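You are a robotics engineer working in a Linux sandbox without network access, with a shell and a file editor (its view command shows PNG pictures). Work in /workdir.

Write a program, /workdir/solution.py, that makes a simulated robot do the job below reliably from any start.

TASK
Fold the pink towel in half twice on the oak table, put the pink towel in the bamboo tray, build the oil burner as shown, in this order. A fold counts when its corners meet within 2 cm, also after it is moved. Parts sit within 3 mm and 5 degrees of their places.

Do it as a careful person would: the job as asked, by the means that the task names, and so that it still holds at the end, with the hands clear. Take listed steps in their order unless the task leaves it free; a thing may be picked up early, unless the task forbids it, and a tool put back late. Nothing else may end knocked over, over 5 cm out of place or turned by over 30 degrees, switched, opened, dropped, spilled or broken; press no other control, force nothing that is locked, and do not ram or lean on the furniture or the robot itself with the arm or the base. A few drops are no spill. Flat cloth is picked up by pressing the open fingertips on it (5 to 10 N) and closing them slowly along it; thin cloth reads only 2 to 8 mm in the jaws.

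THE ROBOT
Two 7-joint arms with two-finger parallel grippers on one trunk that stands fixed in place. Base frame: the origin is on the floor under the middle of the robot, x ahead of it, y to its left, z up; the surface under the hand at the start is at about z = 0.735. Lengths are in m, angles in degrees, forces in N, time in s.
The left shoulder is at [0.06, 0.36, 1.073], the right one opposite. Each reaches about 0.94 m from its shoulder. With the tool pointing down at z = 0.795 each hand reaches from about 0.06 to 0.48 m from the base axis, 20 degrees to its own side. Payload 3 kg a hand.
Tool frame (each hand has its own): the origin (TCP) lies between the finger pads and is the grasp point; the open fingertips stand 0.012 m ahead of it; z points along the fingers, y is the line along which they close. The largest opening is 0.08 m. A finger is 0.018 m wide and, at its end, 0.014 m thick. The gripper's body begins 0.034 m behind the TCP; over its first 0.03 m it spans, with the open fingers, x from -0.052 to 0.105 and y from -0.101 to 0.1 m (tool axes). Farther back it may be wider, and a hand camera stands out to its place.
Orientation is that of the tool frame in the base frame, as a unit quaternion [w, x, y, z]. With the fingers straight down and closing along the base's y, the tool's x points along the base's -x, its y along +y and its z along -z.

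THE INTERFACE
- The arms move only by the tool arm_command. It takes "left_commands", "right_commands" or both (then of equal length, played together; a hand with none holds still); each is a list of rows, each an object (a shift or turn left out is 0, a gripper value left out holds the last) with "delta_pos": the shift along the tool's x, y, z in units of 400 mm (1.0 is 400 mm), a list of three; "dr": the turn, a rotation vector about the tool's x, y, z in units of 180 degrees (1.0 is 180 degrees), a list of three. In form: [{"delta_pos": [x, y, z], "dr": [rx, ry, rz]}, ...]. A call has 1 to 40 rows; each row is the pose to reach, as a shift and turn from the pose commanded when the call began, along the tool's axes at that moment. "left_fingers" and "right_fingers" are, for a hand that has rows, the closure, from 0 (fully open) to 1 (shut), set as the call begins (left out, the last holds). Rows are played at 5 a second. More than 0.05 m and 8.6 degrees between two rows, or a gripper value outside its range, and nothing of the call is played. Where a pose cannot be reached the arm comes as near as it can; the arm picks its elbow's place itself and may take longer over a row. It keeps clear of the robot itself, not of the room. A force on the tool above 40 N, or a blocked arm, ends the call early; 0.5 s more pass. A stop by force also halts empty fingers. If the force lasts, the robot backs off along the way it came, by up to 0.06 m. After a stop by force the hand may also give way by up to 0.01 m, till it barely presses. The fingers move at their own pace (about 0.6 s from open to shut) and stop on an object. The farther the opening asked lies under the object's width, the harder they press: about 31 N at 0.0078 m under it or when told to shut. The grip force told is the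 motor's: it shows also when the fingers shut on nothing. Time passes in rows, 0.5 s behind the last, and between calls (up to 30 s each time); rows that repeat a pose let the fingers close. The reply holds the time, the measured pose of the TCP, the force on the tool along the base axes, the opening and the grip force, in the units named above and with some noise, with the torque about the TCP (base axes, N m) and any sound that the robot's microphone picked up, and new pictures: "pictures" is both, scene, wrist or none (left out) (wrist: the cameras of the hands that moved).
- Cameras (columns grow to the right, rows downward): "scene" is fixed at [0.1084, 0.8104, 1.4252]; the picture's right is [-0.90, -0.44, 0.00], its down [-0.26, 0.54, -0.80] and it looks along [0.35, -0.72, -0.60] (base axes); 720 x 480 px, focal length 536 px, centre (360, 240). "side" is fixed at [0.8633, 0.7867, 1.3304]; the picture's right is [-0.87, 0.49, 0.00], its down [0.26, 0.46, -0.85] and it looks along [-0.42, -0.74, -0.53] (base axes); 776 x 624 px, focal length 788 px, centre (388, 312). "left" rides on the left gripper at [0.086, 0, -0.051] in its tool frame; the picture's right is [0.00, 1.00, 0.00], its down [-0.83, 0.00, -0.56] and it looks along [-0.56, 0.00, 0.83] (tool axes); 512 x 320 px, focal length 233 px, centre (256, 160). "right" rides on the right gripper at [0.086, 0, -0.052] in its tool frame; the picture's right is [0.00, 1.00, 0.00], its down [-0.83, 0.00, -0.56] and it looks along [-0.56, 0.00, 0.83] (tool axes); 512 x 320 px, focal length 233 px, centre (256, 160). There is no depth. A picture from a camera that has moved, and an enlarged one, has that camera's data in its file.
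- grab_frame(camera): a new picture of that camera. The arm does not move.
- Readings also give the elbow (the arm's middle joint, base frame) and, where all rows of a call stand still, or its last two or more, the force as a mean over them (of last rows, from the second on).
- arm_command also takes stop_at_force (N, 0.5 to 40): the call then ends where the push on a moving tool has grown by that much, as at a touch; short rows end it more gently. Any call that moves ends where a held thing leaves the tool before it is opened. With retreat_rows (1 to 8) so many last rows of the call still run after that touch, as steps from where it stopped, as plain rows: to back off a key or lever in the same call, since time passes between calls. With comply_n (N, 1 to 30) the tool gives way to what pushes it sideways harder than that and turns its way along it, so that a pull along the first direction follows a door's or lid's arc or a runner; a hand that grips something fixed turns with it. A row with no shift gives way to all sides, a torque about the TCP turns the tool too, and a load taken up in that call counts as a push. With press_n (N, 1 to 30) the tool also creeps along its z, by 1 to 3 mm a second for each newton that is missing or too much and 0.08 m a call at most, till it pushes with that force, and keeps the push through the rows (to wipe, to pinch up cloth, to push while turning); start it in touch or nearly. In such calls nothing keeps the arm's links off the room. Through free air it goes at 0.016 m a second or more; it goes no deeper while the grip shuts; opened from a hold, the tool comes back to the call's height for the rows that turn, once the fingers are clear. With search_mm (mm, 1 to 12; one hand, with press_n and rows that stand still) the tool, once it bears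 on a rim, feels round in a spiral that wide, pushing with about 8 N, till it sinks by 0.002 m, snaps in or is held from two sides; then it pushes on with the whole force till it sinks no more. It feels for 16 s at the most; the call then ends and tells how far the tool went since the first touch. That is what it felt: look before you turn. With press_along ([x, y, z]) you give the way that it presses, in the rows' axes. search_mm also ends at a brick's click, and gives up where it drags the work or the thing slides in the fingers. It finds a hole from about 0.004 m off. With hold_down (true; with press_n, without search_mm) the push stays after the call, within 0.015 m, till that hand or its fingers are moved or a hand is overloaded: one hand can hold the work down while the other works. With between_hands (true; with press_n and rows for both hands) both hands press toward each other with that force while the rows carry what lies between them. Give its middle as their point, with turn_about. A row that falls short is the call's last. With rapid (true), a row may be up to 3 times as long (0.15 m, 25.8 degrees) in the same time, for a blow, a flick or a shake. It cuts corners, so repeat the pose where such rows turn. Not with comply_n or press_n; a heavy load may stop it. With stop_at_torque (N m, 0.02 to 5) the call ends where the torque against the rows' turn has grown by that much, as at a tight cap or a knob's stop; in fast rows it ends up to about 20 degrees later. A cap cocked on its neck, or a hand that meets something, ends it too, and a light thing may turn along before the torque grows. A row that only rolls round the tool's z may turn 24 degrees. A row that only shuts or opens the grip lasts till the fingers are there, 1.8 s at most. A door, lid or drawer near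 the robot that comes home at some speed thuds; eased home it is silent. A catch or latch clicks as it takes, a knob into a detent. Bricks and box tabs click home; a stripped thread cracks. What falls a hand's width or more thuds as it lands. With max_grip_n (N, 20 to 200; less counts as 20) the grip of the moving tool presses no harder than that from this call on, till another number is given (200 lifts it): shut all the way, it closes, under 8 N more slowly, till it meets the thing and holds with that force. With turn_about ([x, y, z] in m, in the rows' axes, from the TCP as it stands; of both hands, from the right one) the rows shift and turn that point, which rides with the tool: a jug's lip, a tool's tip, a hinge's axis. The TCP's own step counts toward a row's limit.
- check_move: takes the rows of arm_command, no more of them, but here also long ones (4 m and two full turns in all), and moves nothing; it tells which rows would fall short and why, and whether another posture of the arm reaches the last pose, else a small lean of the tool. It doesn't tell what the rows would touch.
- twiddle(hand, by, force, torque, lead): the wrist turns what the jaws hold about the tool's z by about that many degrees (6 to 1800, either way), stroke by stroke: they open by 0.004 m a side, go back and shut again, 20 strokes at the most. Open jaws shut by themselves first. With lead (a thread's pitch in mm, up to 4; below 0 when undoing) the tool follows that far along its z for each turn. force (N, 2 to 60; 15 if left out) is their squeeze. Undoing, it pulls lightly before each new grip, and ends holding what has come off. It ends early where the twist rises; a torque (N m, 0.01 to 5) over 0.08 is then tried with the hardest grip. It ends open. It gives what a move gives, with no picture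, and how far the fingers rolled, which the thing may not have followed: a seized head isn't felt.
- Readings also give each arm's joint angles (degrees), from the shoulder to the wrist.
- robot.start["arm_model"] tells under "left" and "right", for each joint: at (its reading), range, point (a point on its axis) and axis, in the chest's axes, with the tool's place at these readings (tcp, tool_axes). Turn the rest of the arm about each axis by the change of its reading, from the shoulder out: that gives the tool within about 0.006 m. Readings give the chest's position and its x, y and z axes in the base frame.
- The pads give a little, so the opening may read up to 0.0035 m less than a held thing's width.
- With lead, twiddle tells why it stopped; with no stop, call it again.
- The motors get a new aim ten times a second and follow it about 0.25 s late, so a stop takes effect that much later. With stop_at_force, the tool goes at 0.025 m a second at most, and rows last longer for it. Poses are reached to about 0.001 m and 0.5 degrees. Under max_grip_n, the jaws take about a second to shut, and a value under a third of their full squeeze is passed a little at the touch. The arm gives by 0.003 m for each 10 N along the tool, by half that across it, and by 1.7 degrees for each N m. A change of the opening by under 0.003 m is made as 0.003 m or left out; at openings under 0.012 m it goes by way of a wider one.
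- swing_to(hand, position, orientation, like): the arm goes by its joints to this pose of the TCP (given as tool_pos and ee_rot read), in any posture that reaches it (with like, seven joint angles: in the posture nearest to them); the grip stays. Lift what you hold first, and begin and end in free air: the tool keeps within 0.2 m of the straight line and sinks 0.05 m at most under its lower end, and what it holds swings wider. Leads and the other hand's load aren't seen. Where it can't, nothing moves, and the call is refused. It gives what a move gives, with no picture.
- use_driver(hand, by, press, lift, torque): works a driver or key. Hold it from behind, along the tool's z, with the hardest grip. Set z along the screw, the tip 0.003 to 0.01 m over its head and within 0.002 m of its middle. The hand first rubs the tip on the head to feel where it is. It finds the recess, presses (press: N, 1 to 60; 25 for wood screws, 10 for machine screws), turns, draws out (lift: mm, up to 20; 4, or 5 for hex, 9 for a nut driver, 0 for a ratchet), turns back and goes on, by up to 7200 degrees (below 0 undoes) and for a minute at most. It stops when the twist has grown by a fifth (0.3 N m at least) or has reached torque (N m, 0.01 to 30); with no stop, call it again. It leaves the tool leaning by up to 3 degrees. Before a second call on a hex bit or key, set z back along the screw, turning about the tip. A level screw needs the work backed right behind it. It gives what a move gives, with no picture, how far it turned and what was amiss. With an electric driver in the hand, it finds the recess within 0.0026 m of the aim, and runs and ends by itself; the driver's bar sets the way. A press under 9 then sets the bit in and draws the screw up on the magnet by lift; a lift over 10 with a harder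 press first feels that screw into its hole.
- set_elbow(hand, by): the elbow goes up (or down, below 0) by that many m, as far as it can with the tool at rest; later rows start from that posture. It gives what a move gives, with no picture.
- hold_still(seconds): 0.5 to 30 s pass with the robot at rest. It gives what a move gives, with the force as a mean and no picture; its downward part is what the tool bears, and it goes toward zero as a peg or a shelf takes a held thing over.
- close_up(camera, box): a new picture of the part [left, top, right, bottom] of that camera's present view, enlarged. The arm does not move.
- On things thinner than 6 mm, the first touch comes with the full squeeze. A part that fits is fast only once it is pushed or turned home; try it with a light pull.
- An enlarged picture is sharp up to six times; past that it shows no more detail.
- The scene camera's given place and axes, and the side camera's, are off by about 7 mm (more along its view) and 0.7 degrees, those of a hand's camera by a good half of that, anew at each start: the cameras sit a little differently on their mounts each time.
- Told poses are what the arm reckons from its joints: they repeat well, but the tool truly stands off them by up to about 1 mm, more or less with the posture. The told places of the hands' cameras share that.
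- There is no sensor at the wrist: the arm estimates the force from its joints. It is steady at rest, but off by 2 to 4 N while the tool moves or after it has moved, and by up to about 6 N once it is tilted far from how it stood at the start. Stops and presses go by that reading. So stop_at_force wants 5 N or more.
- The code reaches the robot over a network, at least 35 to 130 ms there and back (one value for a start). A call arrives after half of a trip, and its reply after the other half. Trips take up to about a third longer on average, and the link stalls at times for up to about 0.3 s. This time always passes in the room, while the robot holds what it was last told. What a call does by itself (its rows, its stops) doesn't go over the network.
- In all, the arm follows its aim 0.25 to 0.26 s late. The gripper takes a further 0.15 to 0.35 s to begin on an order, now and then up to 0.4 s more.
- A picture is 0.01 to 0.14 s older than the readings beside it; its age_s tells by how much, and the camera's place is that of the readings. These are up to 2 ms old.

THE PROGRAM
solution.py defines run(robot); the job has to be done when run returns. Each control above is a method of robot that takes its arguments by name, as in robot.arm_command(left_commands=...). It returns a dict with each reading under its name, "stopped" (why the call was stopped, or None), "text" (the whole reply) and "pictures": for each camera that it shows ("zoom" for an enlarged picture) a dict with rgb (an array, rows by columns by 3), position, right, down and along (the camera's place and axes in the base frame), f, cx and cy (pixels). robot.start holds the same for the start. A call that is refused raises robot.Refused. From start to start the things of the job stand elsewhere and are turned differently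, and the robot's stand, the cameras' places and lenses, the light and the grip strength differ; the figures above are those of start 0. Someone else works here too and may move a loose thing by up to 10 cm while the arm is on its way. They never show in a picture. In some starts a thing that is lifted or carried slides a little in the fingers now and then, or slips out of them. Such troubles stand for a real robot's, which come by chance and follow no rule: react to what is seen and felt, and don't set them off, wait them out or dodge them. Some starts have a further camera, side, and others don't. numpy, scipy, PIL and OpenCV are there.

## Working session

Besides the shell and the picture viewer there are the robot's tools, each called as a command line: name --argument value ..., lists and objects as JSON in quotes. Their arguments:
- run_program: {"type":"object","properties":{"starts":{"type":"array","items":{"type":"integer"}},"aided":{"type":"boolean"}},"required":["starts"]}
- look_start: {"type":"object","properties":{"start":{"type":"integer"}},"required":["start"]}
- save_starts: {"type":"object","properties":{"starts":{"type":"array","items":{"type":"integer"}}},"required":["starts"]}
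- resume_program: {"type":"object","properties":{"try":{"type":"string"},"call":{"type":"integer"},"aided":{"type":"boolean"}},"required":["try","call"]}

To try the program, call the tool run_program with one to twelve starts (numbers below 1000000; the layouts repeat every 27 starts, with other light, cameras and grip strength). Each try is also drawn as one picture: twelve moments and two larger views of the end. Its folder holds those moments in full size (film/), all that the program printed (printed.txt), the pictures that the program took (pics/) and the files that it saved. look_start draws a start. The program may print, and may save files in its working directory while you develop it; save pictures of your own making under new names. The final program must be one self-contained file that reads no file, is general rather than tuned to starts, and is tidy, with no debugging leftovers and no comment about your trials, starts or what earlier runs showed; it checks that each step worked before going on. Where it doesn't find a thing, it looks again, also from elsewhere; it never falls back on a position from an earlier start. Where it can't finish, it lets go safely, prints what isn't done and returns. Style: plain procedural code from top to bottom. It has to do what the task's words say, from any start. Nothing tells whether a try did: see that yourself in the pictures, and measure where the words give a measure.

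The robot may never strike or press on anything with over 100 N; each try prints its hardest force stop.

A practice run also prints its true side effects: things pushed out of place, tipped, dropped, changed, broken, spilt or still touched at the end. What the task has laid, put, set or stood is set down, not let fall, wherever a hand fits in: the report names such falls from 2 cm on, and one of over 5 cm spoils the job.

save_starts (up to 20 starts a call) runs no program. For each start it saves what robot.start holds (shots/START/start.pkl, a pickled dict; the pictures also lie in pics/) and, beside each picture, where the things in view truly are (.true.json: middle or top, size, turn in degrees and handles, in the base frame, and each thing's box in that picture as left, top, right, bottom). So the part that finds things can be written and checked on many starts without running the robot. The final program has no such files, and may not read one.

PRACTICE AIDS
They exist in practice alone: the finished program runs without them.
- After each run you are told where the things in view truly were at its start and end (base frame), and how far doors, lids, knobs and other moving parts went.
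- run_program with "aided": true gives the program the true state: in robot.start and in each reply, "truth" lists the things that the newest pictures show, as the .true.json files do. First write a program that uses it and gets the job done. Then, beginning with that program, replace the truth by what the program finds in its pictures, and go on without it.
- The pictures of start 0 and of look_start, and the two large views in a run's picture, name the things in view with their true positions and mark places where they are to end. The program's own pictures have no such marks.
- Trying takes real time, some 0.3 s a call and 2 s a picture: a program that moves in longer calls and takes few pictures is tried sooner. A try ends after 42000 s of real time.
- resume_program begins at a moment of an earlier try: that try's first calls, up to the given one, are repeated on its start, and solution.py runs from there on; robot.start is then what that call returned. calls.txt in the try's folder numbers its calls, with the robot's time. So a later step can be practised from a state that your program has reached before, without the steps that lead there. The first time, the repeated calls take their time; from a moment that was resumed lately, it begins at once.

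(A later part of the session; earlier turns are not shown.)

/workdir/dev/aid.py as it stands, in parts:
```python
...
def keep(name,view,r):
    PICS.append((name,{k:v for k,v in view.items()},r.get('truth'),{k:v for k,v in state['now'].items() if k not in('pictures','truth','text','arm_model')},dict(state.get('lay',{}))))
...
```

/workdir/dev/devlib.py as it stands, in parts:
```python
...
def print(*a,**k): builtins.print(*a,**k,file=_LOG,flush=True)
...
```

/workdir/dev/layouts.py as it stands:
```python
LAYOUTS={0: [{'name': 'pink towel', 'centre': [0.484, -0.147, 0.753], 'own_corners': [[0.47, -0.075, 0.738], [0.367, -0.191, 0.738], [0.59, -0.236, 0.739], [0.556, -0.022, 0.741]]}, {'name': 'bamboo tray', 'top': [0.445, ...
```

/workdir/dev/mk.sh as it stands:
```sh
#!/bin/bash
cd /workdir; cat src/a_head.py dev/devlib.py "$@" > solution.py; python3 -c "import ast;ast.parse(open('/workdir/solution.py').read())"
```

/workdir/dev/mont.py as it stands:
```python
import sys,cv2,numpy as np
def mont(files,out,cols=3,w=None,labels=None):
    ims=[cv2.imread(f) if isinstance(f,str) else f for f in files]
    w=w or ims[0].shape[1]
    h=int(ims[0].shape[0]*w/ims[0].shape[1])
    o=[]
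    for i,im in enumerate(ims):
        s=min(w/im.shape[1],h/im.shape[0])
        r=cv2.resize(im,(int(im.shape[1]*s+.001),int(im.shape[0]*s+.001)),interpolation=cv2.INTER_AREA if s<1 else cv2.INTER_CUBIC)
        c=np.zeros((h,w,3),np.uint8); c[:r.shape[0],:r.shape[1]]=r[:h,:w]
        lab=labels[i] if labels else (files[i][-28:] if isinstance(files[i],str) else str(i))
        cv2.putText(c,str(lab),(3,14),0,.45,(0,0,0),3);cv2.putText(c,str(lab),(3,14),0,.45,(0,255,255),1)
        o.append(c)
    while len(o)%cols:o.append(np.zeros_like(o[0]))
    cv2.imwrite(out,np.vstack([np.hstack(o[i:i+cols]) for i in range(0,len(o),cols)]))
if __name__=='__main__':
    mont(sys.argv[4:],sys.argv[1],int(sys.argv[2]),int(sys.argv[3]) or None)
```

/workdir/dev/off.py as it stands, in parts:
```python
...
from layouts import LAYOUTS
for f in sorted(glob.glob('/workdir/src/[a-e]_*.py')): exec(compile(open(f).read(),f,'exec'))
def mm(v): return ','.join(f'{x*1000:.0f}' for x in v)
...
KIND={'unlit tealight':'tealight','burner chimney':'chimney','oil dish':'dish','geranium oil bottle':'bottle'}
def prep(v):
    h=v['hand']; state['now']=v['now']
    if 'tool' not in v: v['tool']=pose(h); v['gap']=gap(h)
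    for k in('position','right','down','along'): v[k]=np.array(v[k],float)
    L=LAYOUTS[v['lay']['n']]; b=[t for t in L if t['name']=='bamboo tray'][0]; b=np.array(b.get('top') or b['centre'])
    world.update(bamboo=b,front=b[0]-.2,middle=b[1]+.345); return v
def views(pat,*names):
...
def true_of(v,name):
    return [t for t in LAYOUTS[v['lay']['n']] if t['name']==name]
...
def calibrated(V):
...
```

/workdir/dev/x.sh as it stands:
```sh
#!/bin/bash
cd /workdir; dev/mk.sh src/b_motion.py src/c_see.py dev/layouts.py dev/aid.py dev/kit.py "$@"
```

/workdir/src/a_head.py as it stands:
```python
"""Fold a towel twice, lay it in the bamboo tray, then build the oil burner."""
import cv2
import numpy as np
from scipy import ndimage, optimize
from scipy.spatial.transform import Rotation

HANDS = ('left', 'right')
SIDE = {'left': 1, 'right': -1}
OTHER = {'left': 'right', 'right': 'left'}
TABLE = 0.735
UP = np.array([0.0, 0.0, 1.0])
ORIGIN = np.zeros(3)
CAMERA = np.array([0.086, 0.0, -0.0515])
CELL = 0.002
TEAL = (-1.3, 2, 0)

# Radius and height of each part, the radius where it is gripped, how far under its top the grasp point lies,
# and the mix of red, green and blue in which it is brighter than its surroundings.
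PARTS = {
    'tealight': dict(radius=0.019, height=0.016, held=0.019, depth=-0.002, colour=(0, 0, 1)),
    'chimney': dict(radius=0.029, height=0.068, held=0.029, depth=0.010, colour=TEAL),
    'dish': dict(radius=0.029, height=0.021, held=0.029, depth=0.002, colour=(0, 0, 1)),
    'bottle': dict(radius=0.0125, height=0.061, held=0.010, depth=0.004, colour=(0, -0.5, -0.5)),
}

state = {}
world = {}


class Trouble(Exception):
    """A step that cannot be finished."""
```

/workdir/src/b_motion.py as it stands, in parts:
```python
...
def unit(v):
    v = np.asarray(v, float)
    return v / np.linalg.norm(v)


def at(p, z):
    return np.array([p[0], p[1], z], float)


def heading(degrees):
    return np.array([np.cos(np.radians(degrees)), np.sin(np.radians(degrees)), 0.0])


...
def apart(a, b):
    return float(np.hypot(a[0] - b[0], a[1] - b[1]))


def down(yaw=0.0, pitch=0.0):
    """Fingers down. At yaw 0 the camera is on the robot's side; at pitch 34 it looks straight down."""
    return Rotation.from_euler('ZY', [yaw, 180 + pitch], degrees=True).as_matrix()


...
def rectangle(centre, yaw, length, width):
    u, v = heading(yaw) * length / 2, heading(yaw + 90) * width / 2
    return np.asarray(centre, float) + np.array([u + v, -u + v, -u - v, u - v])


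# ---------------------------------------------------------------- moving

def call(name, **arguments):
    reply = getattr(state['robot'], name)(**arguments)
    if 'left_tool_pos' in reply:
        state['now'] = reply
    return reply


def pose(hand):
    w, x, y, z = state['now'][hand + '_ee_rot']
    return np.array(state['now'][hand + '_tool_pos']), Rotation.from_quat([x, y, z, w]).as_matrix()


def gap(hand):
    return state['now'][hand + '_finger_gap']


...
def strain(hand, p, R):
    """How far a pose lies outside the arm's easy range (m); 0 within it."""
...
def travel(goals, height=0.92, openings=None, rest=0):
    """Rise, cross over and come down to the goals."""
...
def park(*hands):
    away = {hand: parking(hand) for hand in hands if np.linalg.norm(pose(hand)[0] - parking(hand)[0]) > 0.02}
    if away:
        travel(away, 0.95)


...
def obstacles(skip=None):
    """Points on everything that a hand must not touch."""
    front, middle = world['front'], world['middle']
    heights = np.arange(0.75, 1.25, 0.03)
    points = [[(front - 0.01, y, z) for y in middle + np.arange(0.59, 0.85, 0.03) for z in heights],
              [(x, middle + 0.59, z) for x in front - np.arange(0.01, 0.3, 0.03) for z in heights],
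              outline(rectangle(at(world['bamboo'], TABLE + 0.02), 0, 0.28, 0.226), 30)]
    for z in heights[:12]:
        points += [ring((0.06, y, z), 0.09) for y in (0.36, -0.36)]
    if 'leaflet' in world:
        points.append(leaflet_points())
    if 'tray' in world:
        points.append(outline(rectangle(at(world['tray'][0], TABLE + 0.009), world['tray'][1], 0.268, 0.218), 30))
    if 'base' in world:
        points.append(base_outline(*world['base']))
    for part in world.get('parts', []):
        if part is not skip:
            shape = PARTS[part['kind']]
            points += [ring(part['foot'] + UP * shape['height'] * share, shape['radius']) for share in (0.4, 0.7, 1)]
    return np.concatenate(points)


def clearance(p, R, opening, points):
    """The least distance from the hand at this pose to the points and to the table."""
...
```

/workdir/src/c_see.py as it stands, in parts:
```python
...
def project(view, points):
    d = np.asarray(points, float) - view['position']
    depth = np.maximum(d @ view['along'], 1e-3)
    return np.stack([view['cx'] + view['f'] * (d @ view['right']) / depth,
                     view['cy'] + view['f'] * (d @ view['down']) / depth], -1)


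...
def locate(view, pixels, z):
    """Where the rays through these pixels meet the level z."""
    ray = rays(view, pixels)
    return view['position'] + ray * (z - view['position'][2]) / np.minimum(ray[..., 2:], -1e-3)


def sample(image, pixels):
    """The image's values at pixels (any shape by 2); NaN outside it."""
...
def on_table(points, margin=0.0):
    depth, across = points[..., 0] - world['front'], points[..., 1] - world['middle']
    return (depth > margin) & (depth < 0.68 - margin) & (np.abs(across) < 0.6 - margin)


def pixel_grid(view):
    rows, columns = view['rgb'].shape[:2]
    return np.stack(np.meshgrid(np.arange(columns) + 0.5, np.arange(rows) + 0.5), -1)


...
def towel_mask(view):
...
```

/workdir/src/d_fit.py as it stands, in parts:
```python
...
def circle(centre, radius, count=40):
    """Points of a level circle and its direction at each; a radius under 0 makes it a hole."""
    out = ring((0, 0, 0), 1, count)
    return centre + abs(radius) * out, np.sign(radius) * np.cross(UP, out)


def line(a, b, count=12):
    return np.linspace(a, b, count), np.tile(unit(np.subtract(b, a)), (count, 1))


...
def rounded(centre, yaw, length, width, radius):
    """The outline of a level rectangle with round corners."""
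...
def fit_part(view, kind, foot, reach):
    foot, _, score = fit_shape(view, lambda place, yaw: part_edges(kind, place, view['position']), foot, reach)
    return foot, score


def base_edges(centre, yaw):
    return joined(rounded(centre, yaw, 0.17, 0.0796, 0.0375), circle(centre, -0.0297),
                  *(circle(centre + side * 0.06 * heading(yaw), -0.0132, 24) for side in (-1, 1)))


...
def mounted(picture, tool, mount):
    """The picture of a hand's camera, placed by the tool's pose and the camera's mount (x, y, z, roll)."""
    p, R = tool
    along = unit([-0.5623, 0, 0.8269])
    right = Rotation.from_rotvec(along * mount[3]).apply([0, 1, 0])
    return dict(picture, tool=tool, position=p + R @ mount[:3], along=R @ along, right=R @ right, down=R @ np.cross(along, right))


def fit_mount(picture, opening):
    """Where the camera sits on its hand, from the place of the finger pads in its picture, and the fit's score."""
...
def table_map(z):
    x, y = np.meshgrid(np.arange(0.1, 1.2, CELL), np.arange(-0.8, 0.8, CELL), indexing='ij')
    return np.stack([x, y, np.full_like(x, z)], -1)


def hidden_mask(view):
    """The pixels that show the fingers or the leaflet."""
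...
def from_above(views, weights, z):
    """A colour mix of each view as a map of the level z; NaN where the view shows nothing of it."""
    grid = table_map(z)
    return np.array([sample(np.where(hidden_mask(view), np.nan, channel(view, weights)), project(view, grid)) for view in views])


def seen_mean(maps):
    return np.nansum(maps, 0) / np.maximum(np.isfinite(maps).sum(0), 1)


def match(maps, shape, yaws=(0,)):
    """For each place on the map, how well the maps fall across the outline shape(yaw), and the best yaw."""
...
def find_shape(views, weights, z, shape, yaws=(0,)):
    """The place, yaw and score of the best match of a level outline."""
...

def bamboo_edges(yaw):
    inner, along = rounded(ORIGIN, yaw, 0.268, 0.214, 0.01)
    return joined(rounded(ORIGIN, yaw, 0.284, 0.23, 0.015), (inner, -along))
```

```bash
cd /workdir && cat > src/e_survey.py <<'E'
# ---------------------------------------------------------------- looking

def placed(hand, picture, tool):
    return dict(mounted(picture, tool, state[hand + ' mount']), gap=gap(hand))


def snap(hand, name=''):
    view = placed(hand, call('grab_frame', camera=hand)['pictures'][hand], pose(hand))
    keep(name, hand, view)  # DEV
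    return view


def look_at(hand, target, distance, name='', yaws=(0, -30, 30, -60, 60, -90, 90)):
    """Take a picture from above, with the target clear of the fingers."""
    park(OTHER[hand])
    points, stands = obstacles(), []
    for yaw in yaws:
        for pitch in (21, 30, 10, 40, 0, -10, -20):
            R = down(yaw, pitch)
            p = target - R @ (distance * unit([-0.365, 0, 0.931]) + CAMERA)
            stands.append((strain(hand, p, R) + max(0, 0.02 - clearance(p, R, 0.08, points)), len(stands), p, R))
    travel({hand: min(stands)[2:]}, 0.9, rest=1)
    return snap(hand, name)


def survey():
    """Calibrate the hands' cameras and find the table, the leaflet and the bamboo tray."""
    shots = [(hand, state['now']['pictures'][hand], pose(hand)) for hand in HANDS]
    for stands in (((0.62, 0.3, 30), (0.52, 0.25, 5), (0.42, 0.33, 30)), ((0.48, 0.42, 35), (0.55, 0.18, 20), (0.68, 0.22, 0))):
        for x, y, pitch in stands:
            travel({hand: (np.array([x, y * SIDE[hand], 1.12]), down(0, pitch)) for hand in HANDS}, 1.05, rest=2)
            shots += [(hand, call('grab_frame', camera=hand)['pictures'][hand], pose(hand)) for hand in HANDS]
        for hand in HANDS:
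            state[hand + ' mount'] = np.median([fit_mount(picture, gap(hand))[0] for by, picture, _ in shots if by == hand], 0)
        views = [placed(*shot) for shot in shots]
        for (hand, _, _), view in zip(shots, views): keep('survey', hand, view)  # DEV
        world.clear()
        edge, _, table = find_shape(views, (1, 0, 0), TABLE, table_edges)
        world.update(front=edge[0], middle=edge[1])
        foot, yaw, leaflet = find_shape(views, (-0.7, 0, 1), TABLE, leaflet_edge, np.arange(-24, 25, 1.5))
        world['leaflet'] = foot, yaw
        centre, yaw, bamboo = find_shape(views, (0.3, 0.4, 0.3), TABLE + 0.02, bamboo_edges, np.arange(-9, 10, 3))
        world['bamboo'] = centre, yaw
        note_survey(table, leaflet, bamboo)  # DEV
        if table > 0.4 and leaflet > 0.7 and bamboo > 0.3:
            return
    raise Trouble('the table, the leaflet or the bamboo tray was not found')


def level_at(p):
    """The height of what a loose part stands on."""
    return TABLE + 0.004 * (inside(p, *world['tray'], 0.27, 0.22) > 0)


def amber_map(views):
    """How much of a bottle's amber glass is seen above each place on the table."""
    maps = []
    for view in views:
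        r, g, b = cv2.split(cv2.GaussianBlur(view['rgb'].astype(np.float32), (0, 0), 0.6))
        amber = np.clip(np.minimum(6 * (r - 1.45 * g), 12 * (g - 1.1 * b)) / (r + 20), 0, 1)
        amber *= on_table(locate(view, pixel_grid(view), TABLE), -0.008) & ~ndimage.binary_dilation(towel_mask(view), iterations=4)
        amber[hidden_mask(view)] = np.nan
        maps += [ndimage.maximum_filter(ndimage.gaussian_filter(sample(amber, project(view, table_map(z))), 1.5, truncate=2), 5)
                 for z in (0.745, 0.758, 0.772)]
    return seen_mean(np.array(maps))


def part_places(views, kind, taken):
    """The likeliest places of a kind of part, away from those taken, as (score, foot)."""
    shape, grid = PARTS[kind], table_map(TABLE)
    if kind == 'bottle':
        hints = amber_map(views)
    else:
        rim = circle(ORIGIN, shape['radius'])
        hints = match(from_above(views, shape['colour'], TABLE + 0.002 + shape['height']), lambda yaw: rim)[0]
    hints[~on_table(grid) | (inside(grid, *world['bamboo'], 0.284, 0.23) > -0.015)] = -1
    for part in taken:
        hints[np.linalg.norm((grid - part['foot'])[..., :2], axis=2) < PARTS[part['kind']]['radius'] + 0.012] = -1
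    places = []
    for _ in range(4):
        cell = np.unravel_index(np.argmax(hints), hints.shape)
        guess = at(grid[cell], level_at(grid[cell]))
        score, _, foot = max((score, k, foot) for k, (foot, score) in enumerate(fit_part(view, kind, guess, 0.012) for view in views))
        places.append((score * np.sqrt(max(hints[cell], 0)), foot))
        hints[np.linalg.norm(grid - grid[cell], axis=2) < 0.035] = -1
    return sorted(places, key=lambda place: -place[0])


def find_parts():
    """Find the parts tray, the base and all the parts that are not yet built in."""
    built = [part for part in world.get('parts', []) if part['built']]
    missing = ORDER[len(built):]
    park('right')
    views = []
    for stands in (((0.2, 0.42), (0.32, 0.42), (0.32, 0.15), (0.2, 0.15)), ((0.1, 0.0), (0.38, 0.0), (0.38, 0.3), (0.1, 0.3))):
        for depth, across in stands:
            p = np.array([np.clip(world['front'] + depth, 0.42, 0.66), world['middle'] + across, 1.04])
            travel({'left': (p, down(0, 30))}, 1.04, rest=2)
            views.append(snap('left', 'parts'))
        *world['tray'], tray = find_shape(views, (-1, 0, 0.5), TABLE + 0.009, tray_edges, np.arange(-90, 90, 2))
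        *world['base'], base = find_shape(views, TEAL, TABLE + 0.018, lambda yaw: base_edges(ORIGIN, yaw), np.arange(-90, 90, 3))
        parts, scores = list(built), []
        for kind in missing:
            score, foot = part_places(views, kind, parts)[0]
            parts.append(dict(kind=kind, foot=foot, built=False))
            scores.append(score)
        note_parts(tray, base, parts, scores)  # DEV
        if tray > 0.3 and base > 0.25 and min(scores, default=1) > 0.3:
            world['parts'] = parts
            return
    raise Trouble('not all parts of the oil burner were found')


E
python3 - <<'E'
import re
p='/workdir/src/'
s=open(p+'a_head.py').read()
s=s.replace("state = {}","ORDER = ('tealight', 'chimney', 'dish', 'bottle', 'bottle')\n\nstate = {}").replace(", colour=(0, -0.5, -0.5)","")
open(p+'a_head.py','w').write(s)
s=open(p+'b_motion.py').read()
s=s.replace("""

# ---------------------------------------------------------------- moving""",'''

def inside(points, centre, yaw, length, width):
    """How far points lie inside a rectangle; below 0 outside it."""
    offset = np.asarray(points)[..., :2] - centre[:2]
    return np.minimum(length / 2 - np.abs(offset @ heading(yaw)[:2]), width / 2 - np.abs(offset @ heading(yaw + 90)[:2]))


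# ---------------------------------------------------------------- moving''')
s=s.replace("rectangle(at(world['bamboo'], TABLE + 0.02), 0, 0.28, 0.226)","rectangle(*world['bamboo'], 0.28, 0.226)").replace("rectangle(at(world['tray'][0], TABLE + 0.009), world['tray'][1], 0.268, 0.218)","rectangle(*world['tray'], 0.268, 0.218)")
open(p+'b_motion.py','w').write(s)
s=open(p+'d_fit.py').read()
s=s.replace("def bamboo_edges",'''def leaflet_edge(yaw):
    return line(0.21 * heading(yaw + 90), -0.21 * heading(yaw + 90), 60)


def tray_edges(yaw):
    return rounded(ORIGIN, yaw, 0.27, 0.22, 0.012)


def bamboo_edges''')
open(p+'d_fit.py','w').write(s)
s=open('/workdir/dev/off.py').read()
s=s.replace("world.update(bamboo=b,","world.update(bamboo=(at(b,.755),0),")
open('/workdir/dev/off.py','w').write(s)
E
cat > dev/t10.py <<'E'
import sys,pickle,time,warnings; sys.path.insert(0,'/workdir/dev'); warnings.simplefilter('ignore')
from off import *
for s in range(12):
    V=calibrated(list(views(f'017_start{s}','parts'))); t0=time.time(); world.pop('leaflet',None)
    t=true_of(V[0],'oil burner leaflet')
    if t: t=t[0]; world['leaflet']=(at(t['centre']-.0965*heading(t['yaw']+90),TABLE),t['yaw']+90)
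    *world['tray'],tr=find_shape(V,(-1,0,.5),TABLE+.009,tray_edges,np.arange(-90,90,2)); *world['base'],ba=find_shape(V,TEAL,TABLE+.018,lambda yaw:base_edges(ORIGIN,yaw),np.arange(-90,90,3))
    o=f"{s} tray {tr:.2f} {apart(world['tray'][0],true_of(V[0],'burner parts tray')[0]['centre'])*1000:.0f} base {ba:.2f} {apart(world['base'][0],true_of(V[0],'burner base')[0]['centre'])*1000:.0f}"
    parts=[]
    for k in ORDER:
        P=part_places(V,k,parts); parts.append(dict(kind=k,foot=P[0][1])); TT=[t for t in LAYOUTS[V[0]['lay']['n']] if KIND.get(t['name'])==k]
        o+=f' | {k[:3]} '+' '.join(f"{q:.2f}({min(apart(f,t['centre']) for t in TT)*1000:.0f})" for q,f in P[:2])
    print(o,round(time.time()-t0))
E
python3 dev/t10.py
```

```text
0 tray 0.98 2 base 0.98 3 | tea 0.91(3) 0.56(276) | chi 0.62(1) 0.28(338) | dis 0.81(2) 0.32(320) | bot 0.66(2) 0.63(2) | bot 0.63(2) 0.09(45) 11
1 tray 0.96 1 base 0.98 1 | tea 0.87(2) 0.24(345) | chi 0.84(1) 0.14(402) | dis 0.72(2) 0.33(269) | bot 0.71(2) 0.57(4) | bot 0.57(4) 0.22(2) 11
2 tray 0.97 3 base 0.98 4 | tea 0.84(4) 0.54(186) | chi 0.52(3) 0.10(274) | dis 0.85(3) 0.31(158) | bot 0.80(5) 0.57(4) | bot 0.57(4) 0.26(22) 11
3 tray 0.96 4 base 0.96 4 | tea 0.84(2) 0.40(234) | chi 0.78(2) 0.19(161) | dis 0.79(2) 0.32(292) | bot 0.53(1) 0.47(3) | bot 0.47(3) 0.10(29) 11
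4 tray 0.96 4 base 0.95 4 | tea 0.94(2) 0.49(307) | chi 0.76(3) 0.08(494) | dis 0.84(4) 0.29(223) | bot 0.81(2) 0.75(5) | bot 0.75(5) 0.50(3) 11
5 tray 0.98 1 base 0.97 1 | tea 0.77(2) 0.55(281) | chi 0.69(1) 0.33(396) | dis 0.73(0) 0.30(319) | bot 0.69(0) 0.67(0) | bot 0.67(0) 0.16(16) 11
6 tray 0.97 3 base 0.94 4 | tea 0.85(3) 0.48(343) | chi 0.65(3) 0.09(646) | dis 0.72(3) 0.17(336) | bot 0.80(4) 0.63(4) | bot 0.63(4) 0.23(20) 10
7 tray 0.93 3 base 0.99 1 | tea 0.83(1) 0.59(214) | chi 0.61(2) 0.15(279) | dis 0.90(2) 0.37(192) | bot 0.67(1) 0.63(2) | bot 0.63(2) 0.33(1) 11
8 tray 0.97 5 base 0.99 3 | tea 0.93(3) 0.60(103) | chi 0.74(2) 0.09(530) | dis 0.78(3) 0.38(223) | bot 0.69(4) 0.66(2) | bot 0.66(2) 0.39(4) 11
9 tray 0.97 3 base 0.99 3 | tea 0.91(4) 0.53(161) | chi 0.82(2) 0.10(452) | dis 0.75(3) 0.29(364) | bot 0.66(3) 0.62(2) | bot 0.62(2) 0.17(17) 11
10 tray 0.96 1 base 0.98 1 | tea 0.94(1) 0.50(202) | chi 0.67(1) 0.10(57) | dis 0.66(2) 0.16(451) | bot 0.60(1) 0.56(2) | bot 0.56(2) 0.23(25) 10
11 tray 0.97 1 base 0.99 1 | tea 0.95(1) 0.50(138) | chi 0.66(1) 0.10(198) | dis 0.78(1) 0.32(308) | bot 0.53(1) 0.50(1) | bot 0.50(1) 0.19(2) 11
```

```bash
cd /workdir && ls src && tail -45 src/e_survey.py
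```

```text
a_head.py
b_motion.py
c_see.py
d_fit.py
e_survey.py
    """The likeliest places of a kind of part, away from those taken, as (score, foot)."""
    shape, grid = PARTS[kind], table_map(TABLE)
    if kind == 'bottle':
        hints = amber_map(views)
    else:
        rim = circle(ORIGIN, shape['radius'])
        hints = match(from_above(views, shape['colour'], TABLE + 0.002 + shape['height']), lambda yaw: rim)[0]
    hints[~on_table(grid) | (inside(grid, *world['bamboo'], 0.284, 0.23) > -0.015)] = -1
    for part in taken:
        hints[np.linalg.norm((grid - part['foot'])[..., :2], axis=2) < PARTS[part['kind']]['radius'] + 0.012] = -1
    places = []
    for _ in range(4):
        cell = np.unravel_index(np.argmax(hints), hints.shape)
        guess = at(grid[cell], level_at(grid[cell]))
        score, _, foot = max((score, k, foot) for k, (foot, score) in enumerate(fit_part(view, kind, guess, 0.012) for view in views))
        places.append((score * np.sqrt(max(hints[cell], 0)), foot))
        hints[np.linalg.norm(grid - grid[cell], axis=2) < 0.035] = -1
    return sorted(places, key=lambda place: -place[0])


def find_parts():
    """Find the parts tray, the base and all the parts that are not yet built in."""
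    built = [part for part in world.get('parts', []) if part['built']]
    missing = ORDER[len(built):]
    park('right')
    views = []
    for stands in (((0.2, 0.42), (0.32, 0.42), (0.32, 0.15), (0.2, 0.15)), ((0.1, 0.0), (0.38, 0.0), (0.38, 0.3), (0.1, 0.3))):
        for depth, across in stands:
            p = np.array([np.clip(world['front'] + depth, 0.42, 0.66), world['middle'] + across, 1.04])
            travel({'left': (p, down(0, 30))}, 1.04, rest=2)
            views.append(snap('left', 'parts'))
        *world['tray'], tray = find_shape(views, (-1, 0, 0.5), TABLE + 0.009, tray_edges, np.arange(-90, 90, 2))
        *world['base'], base = find_shape(views, TEAL, TABLE + 0.018, lambda yaw: base_edges(ORIGIN, yaw), np.arange(-90, 90, 3))
        parts, scores = list(built), []
        for kind in missing:
            score, foot = part_places(views, kind, parts)[0]
            parts.append(dict(kind=kind, foot=foot, built=False))
            scores.append(score)
        note_parts(tray, base, parts, scores)  # DEV
        if tray > 0.3 and base > 0.25 and min(scores, default=1) > 0.3:
            world['parts'] = parts
            return
    raise Trouble('not all parts of the oil burner were found')
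```

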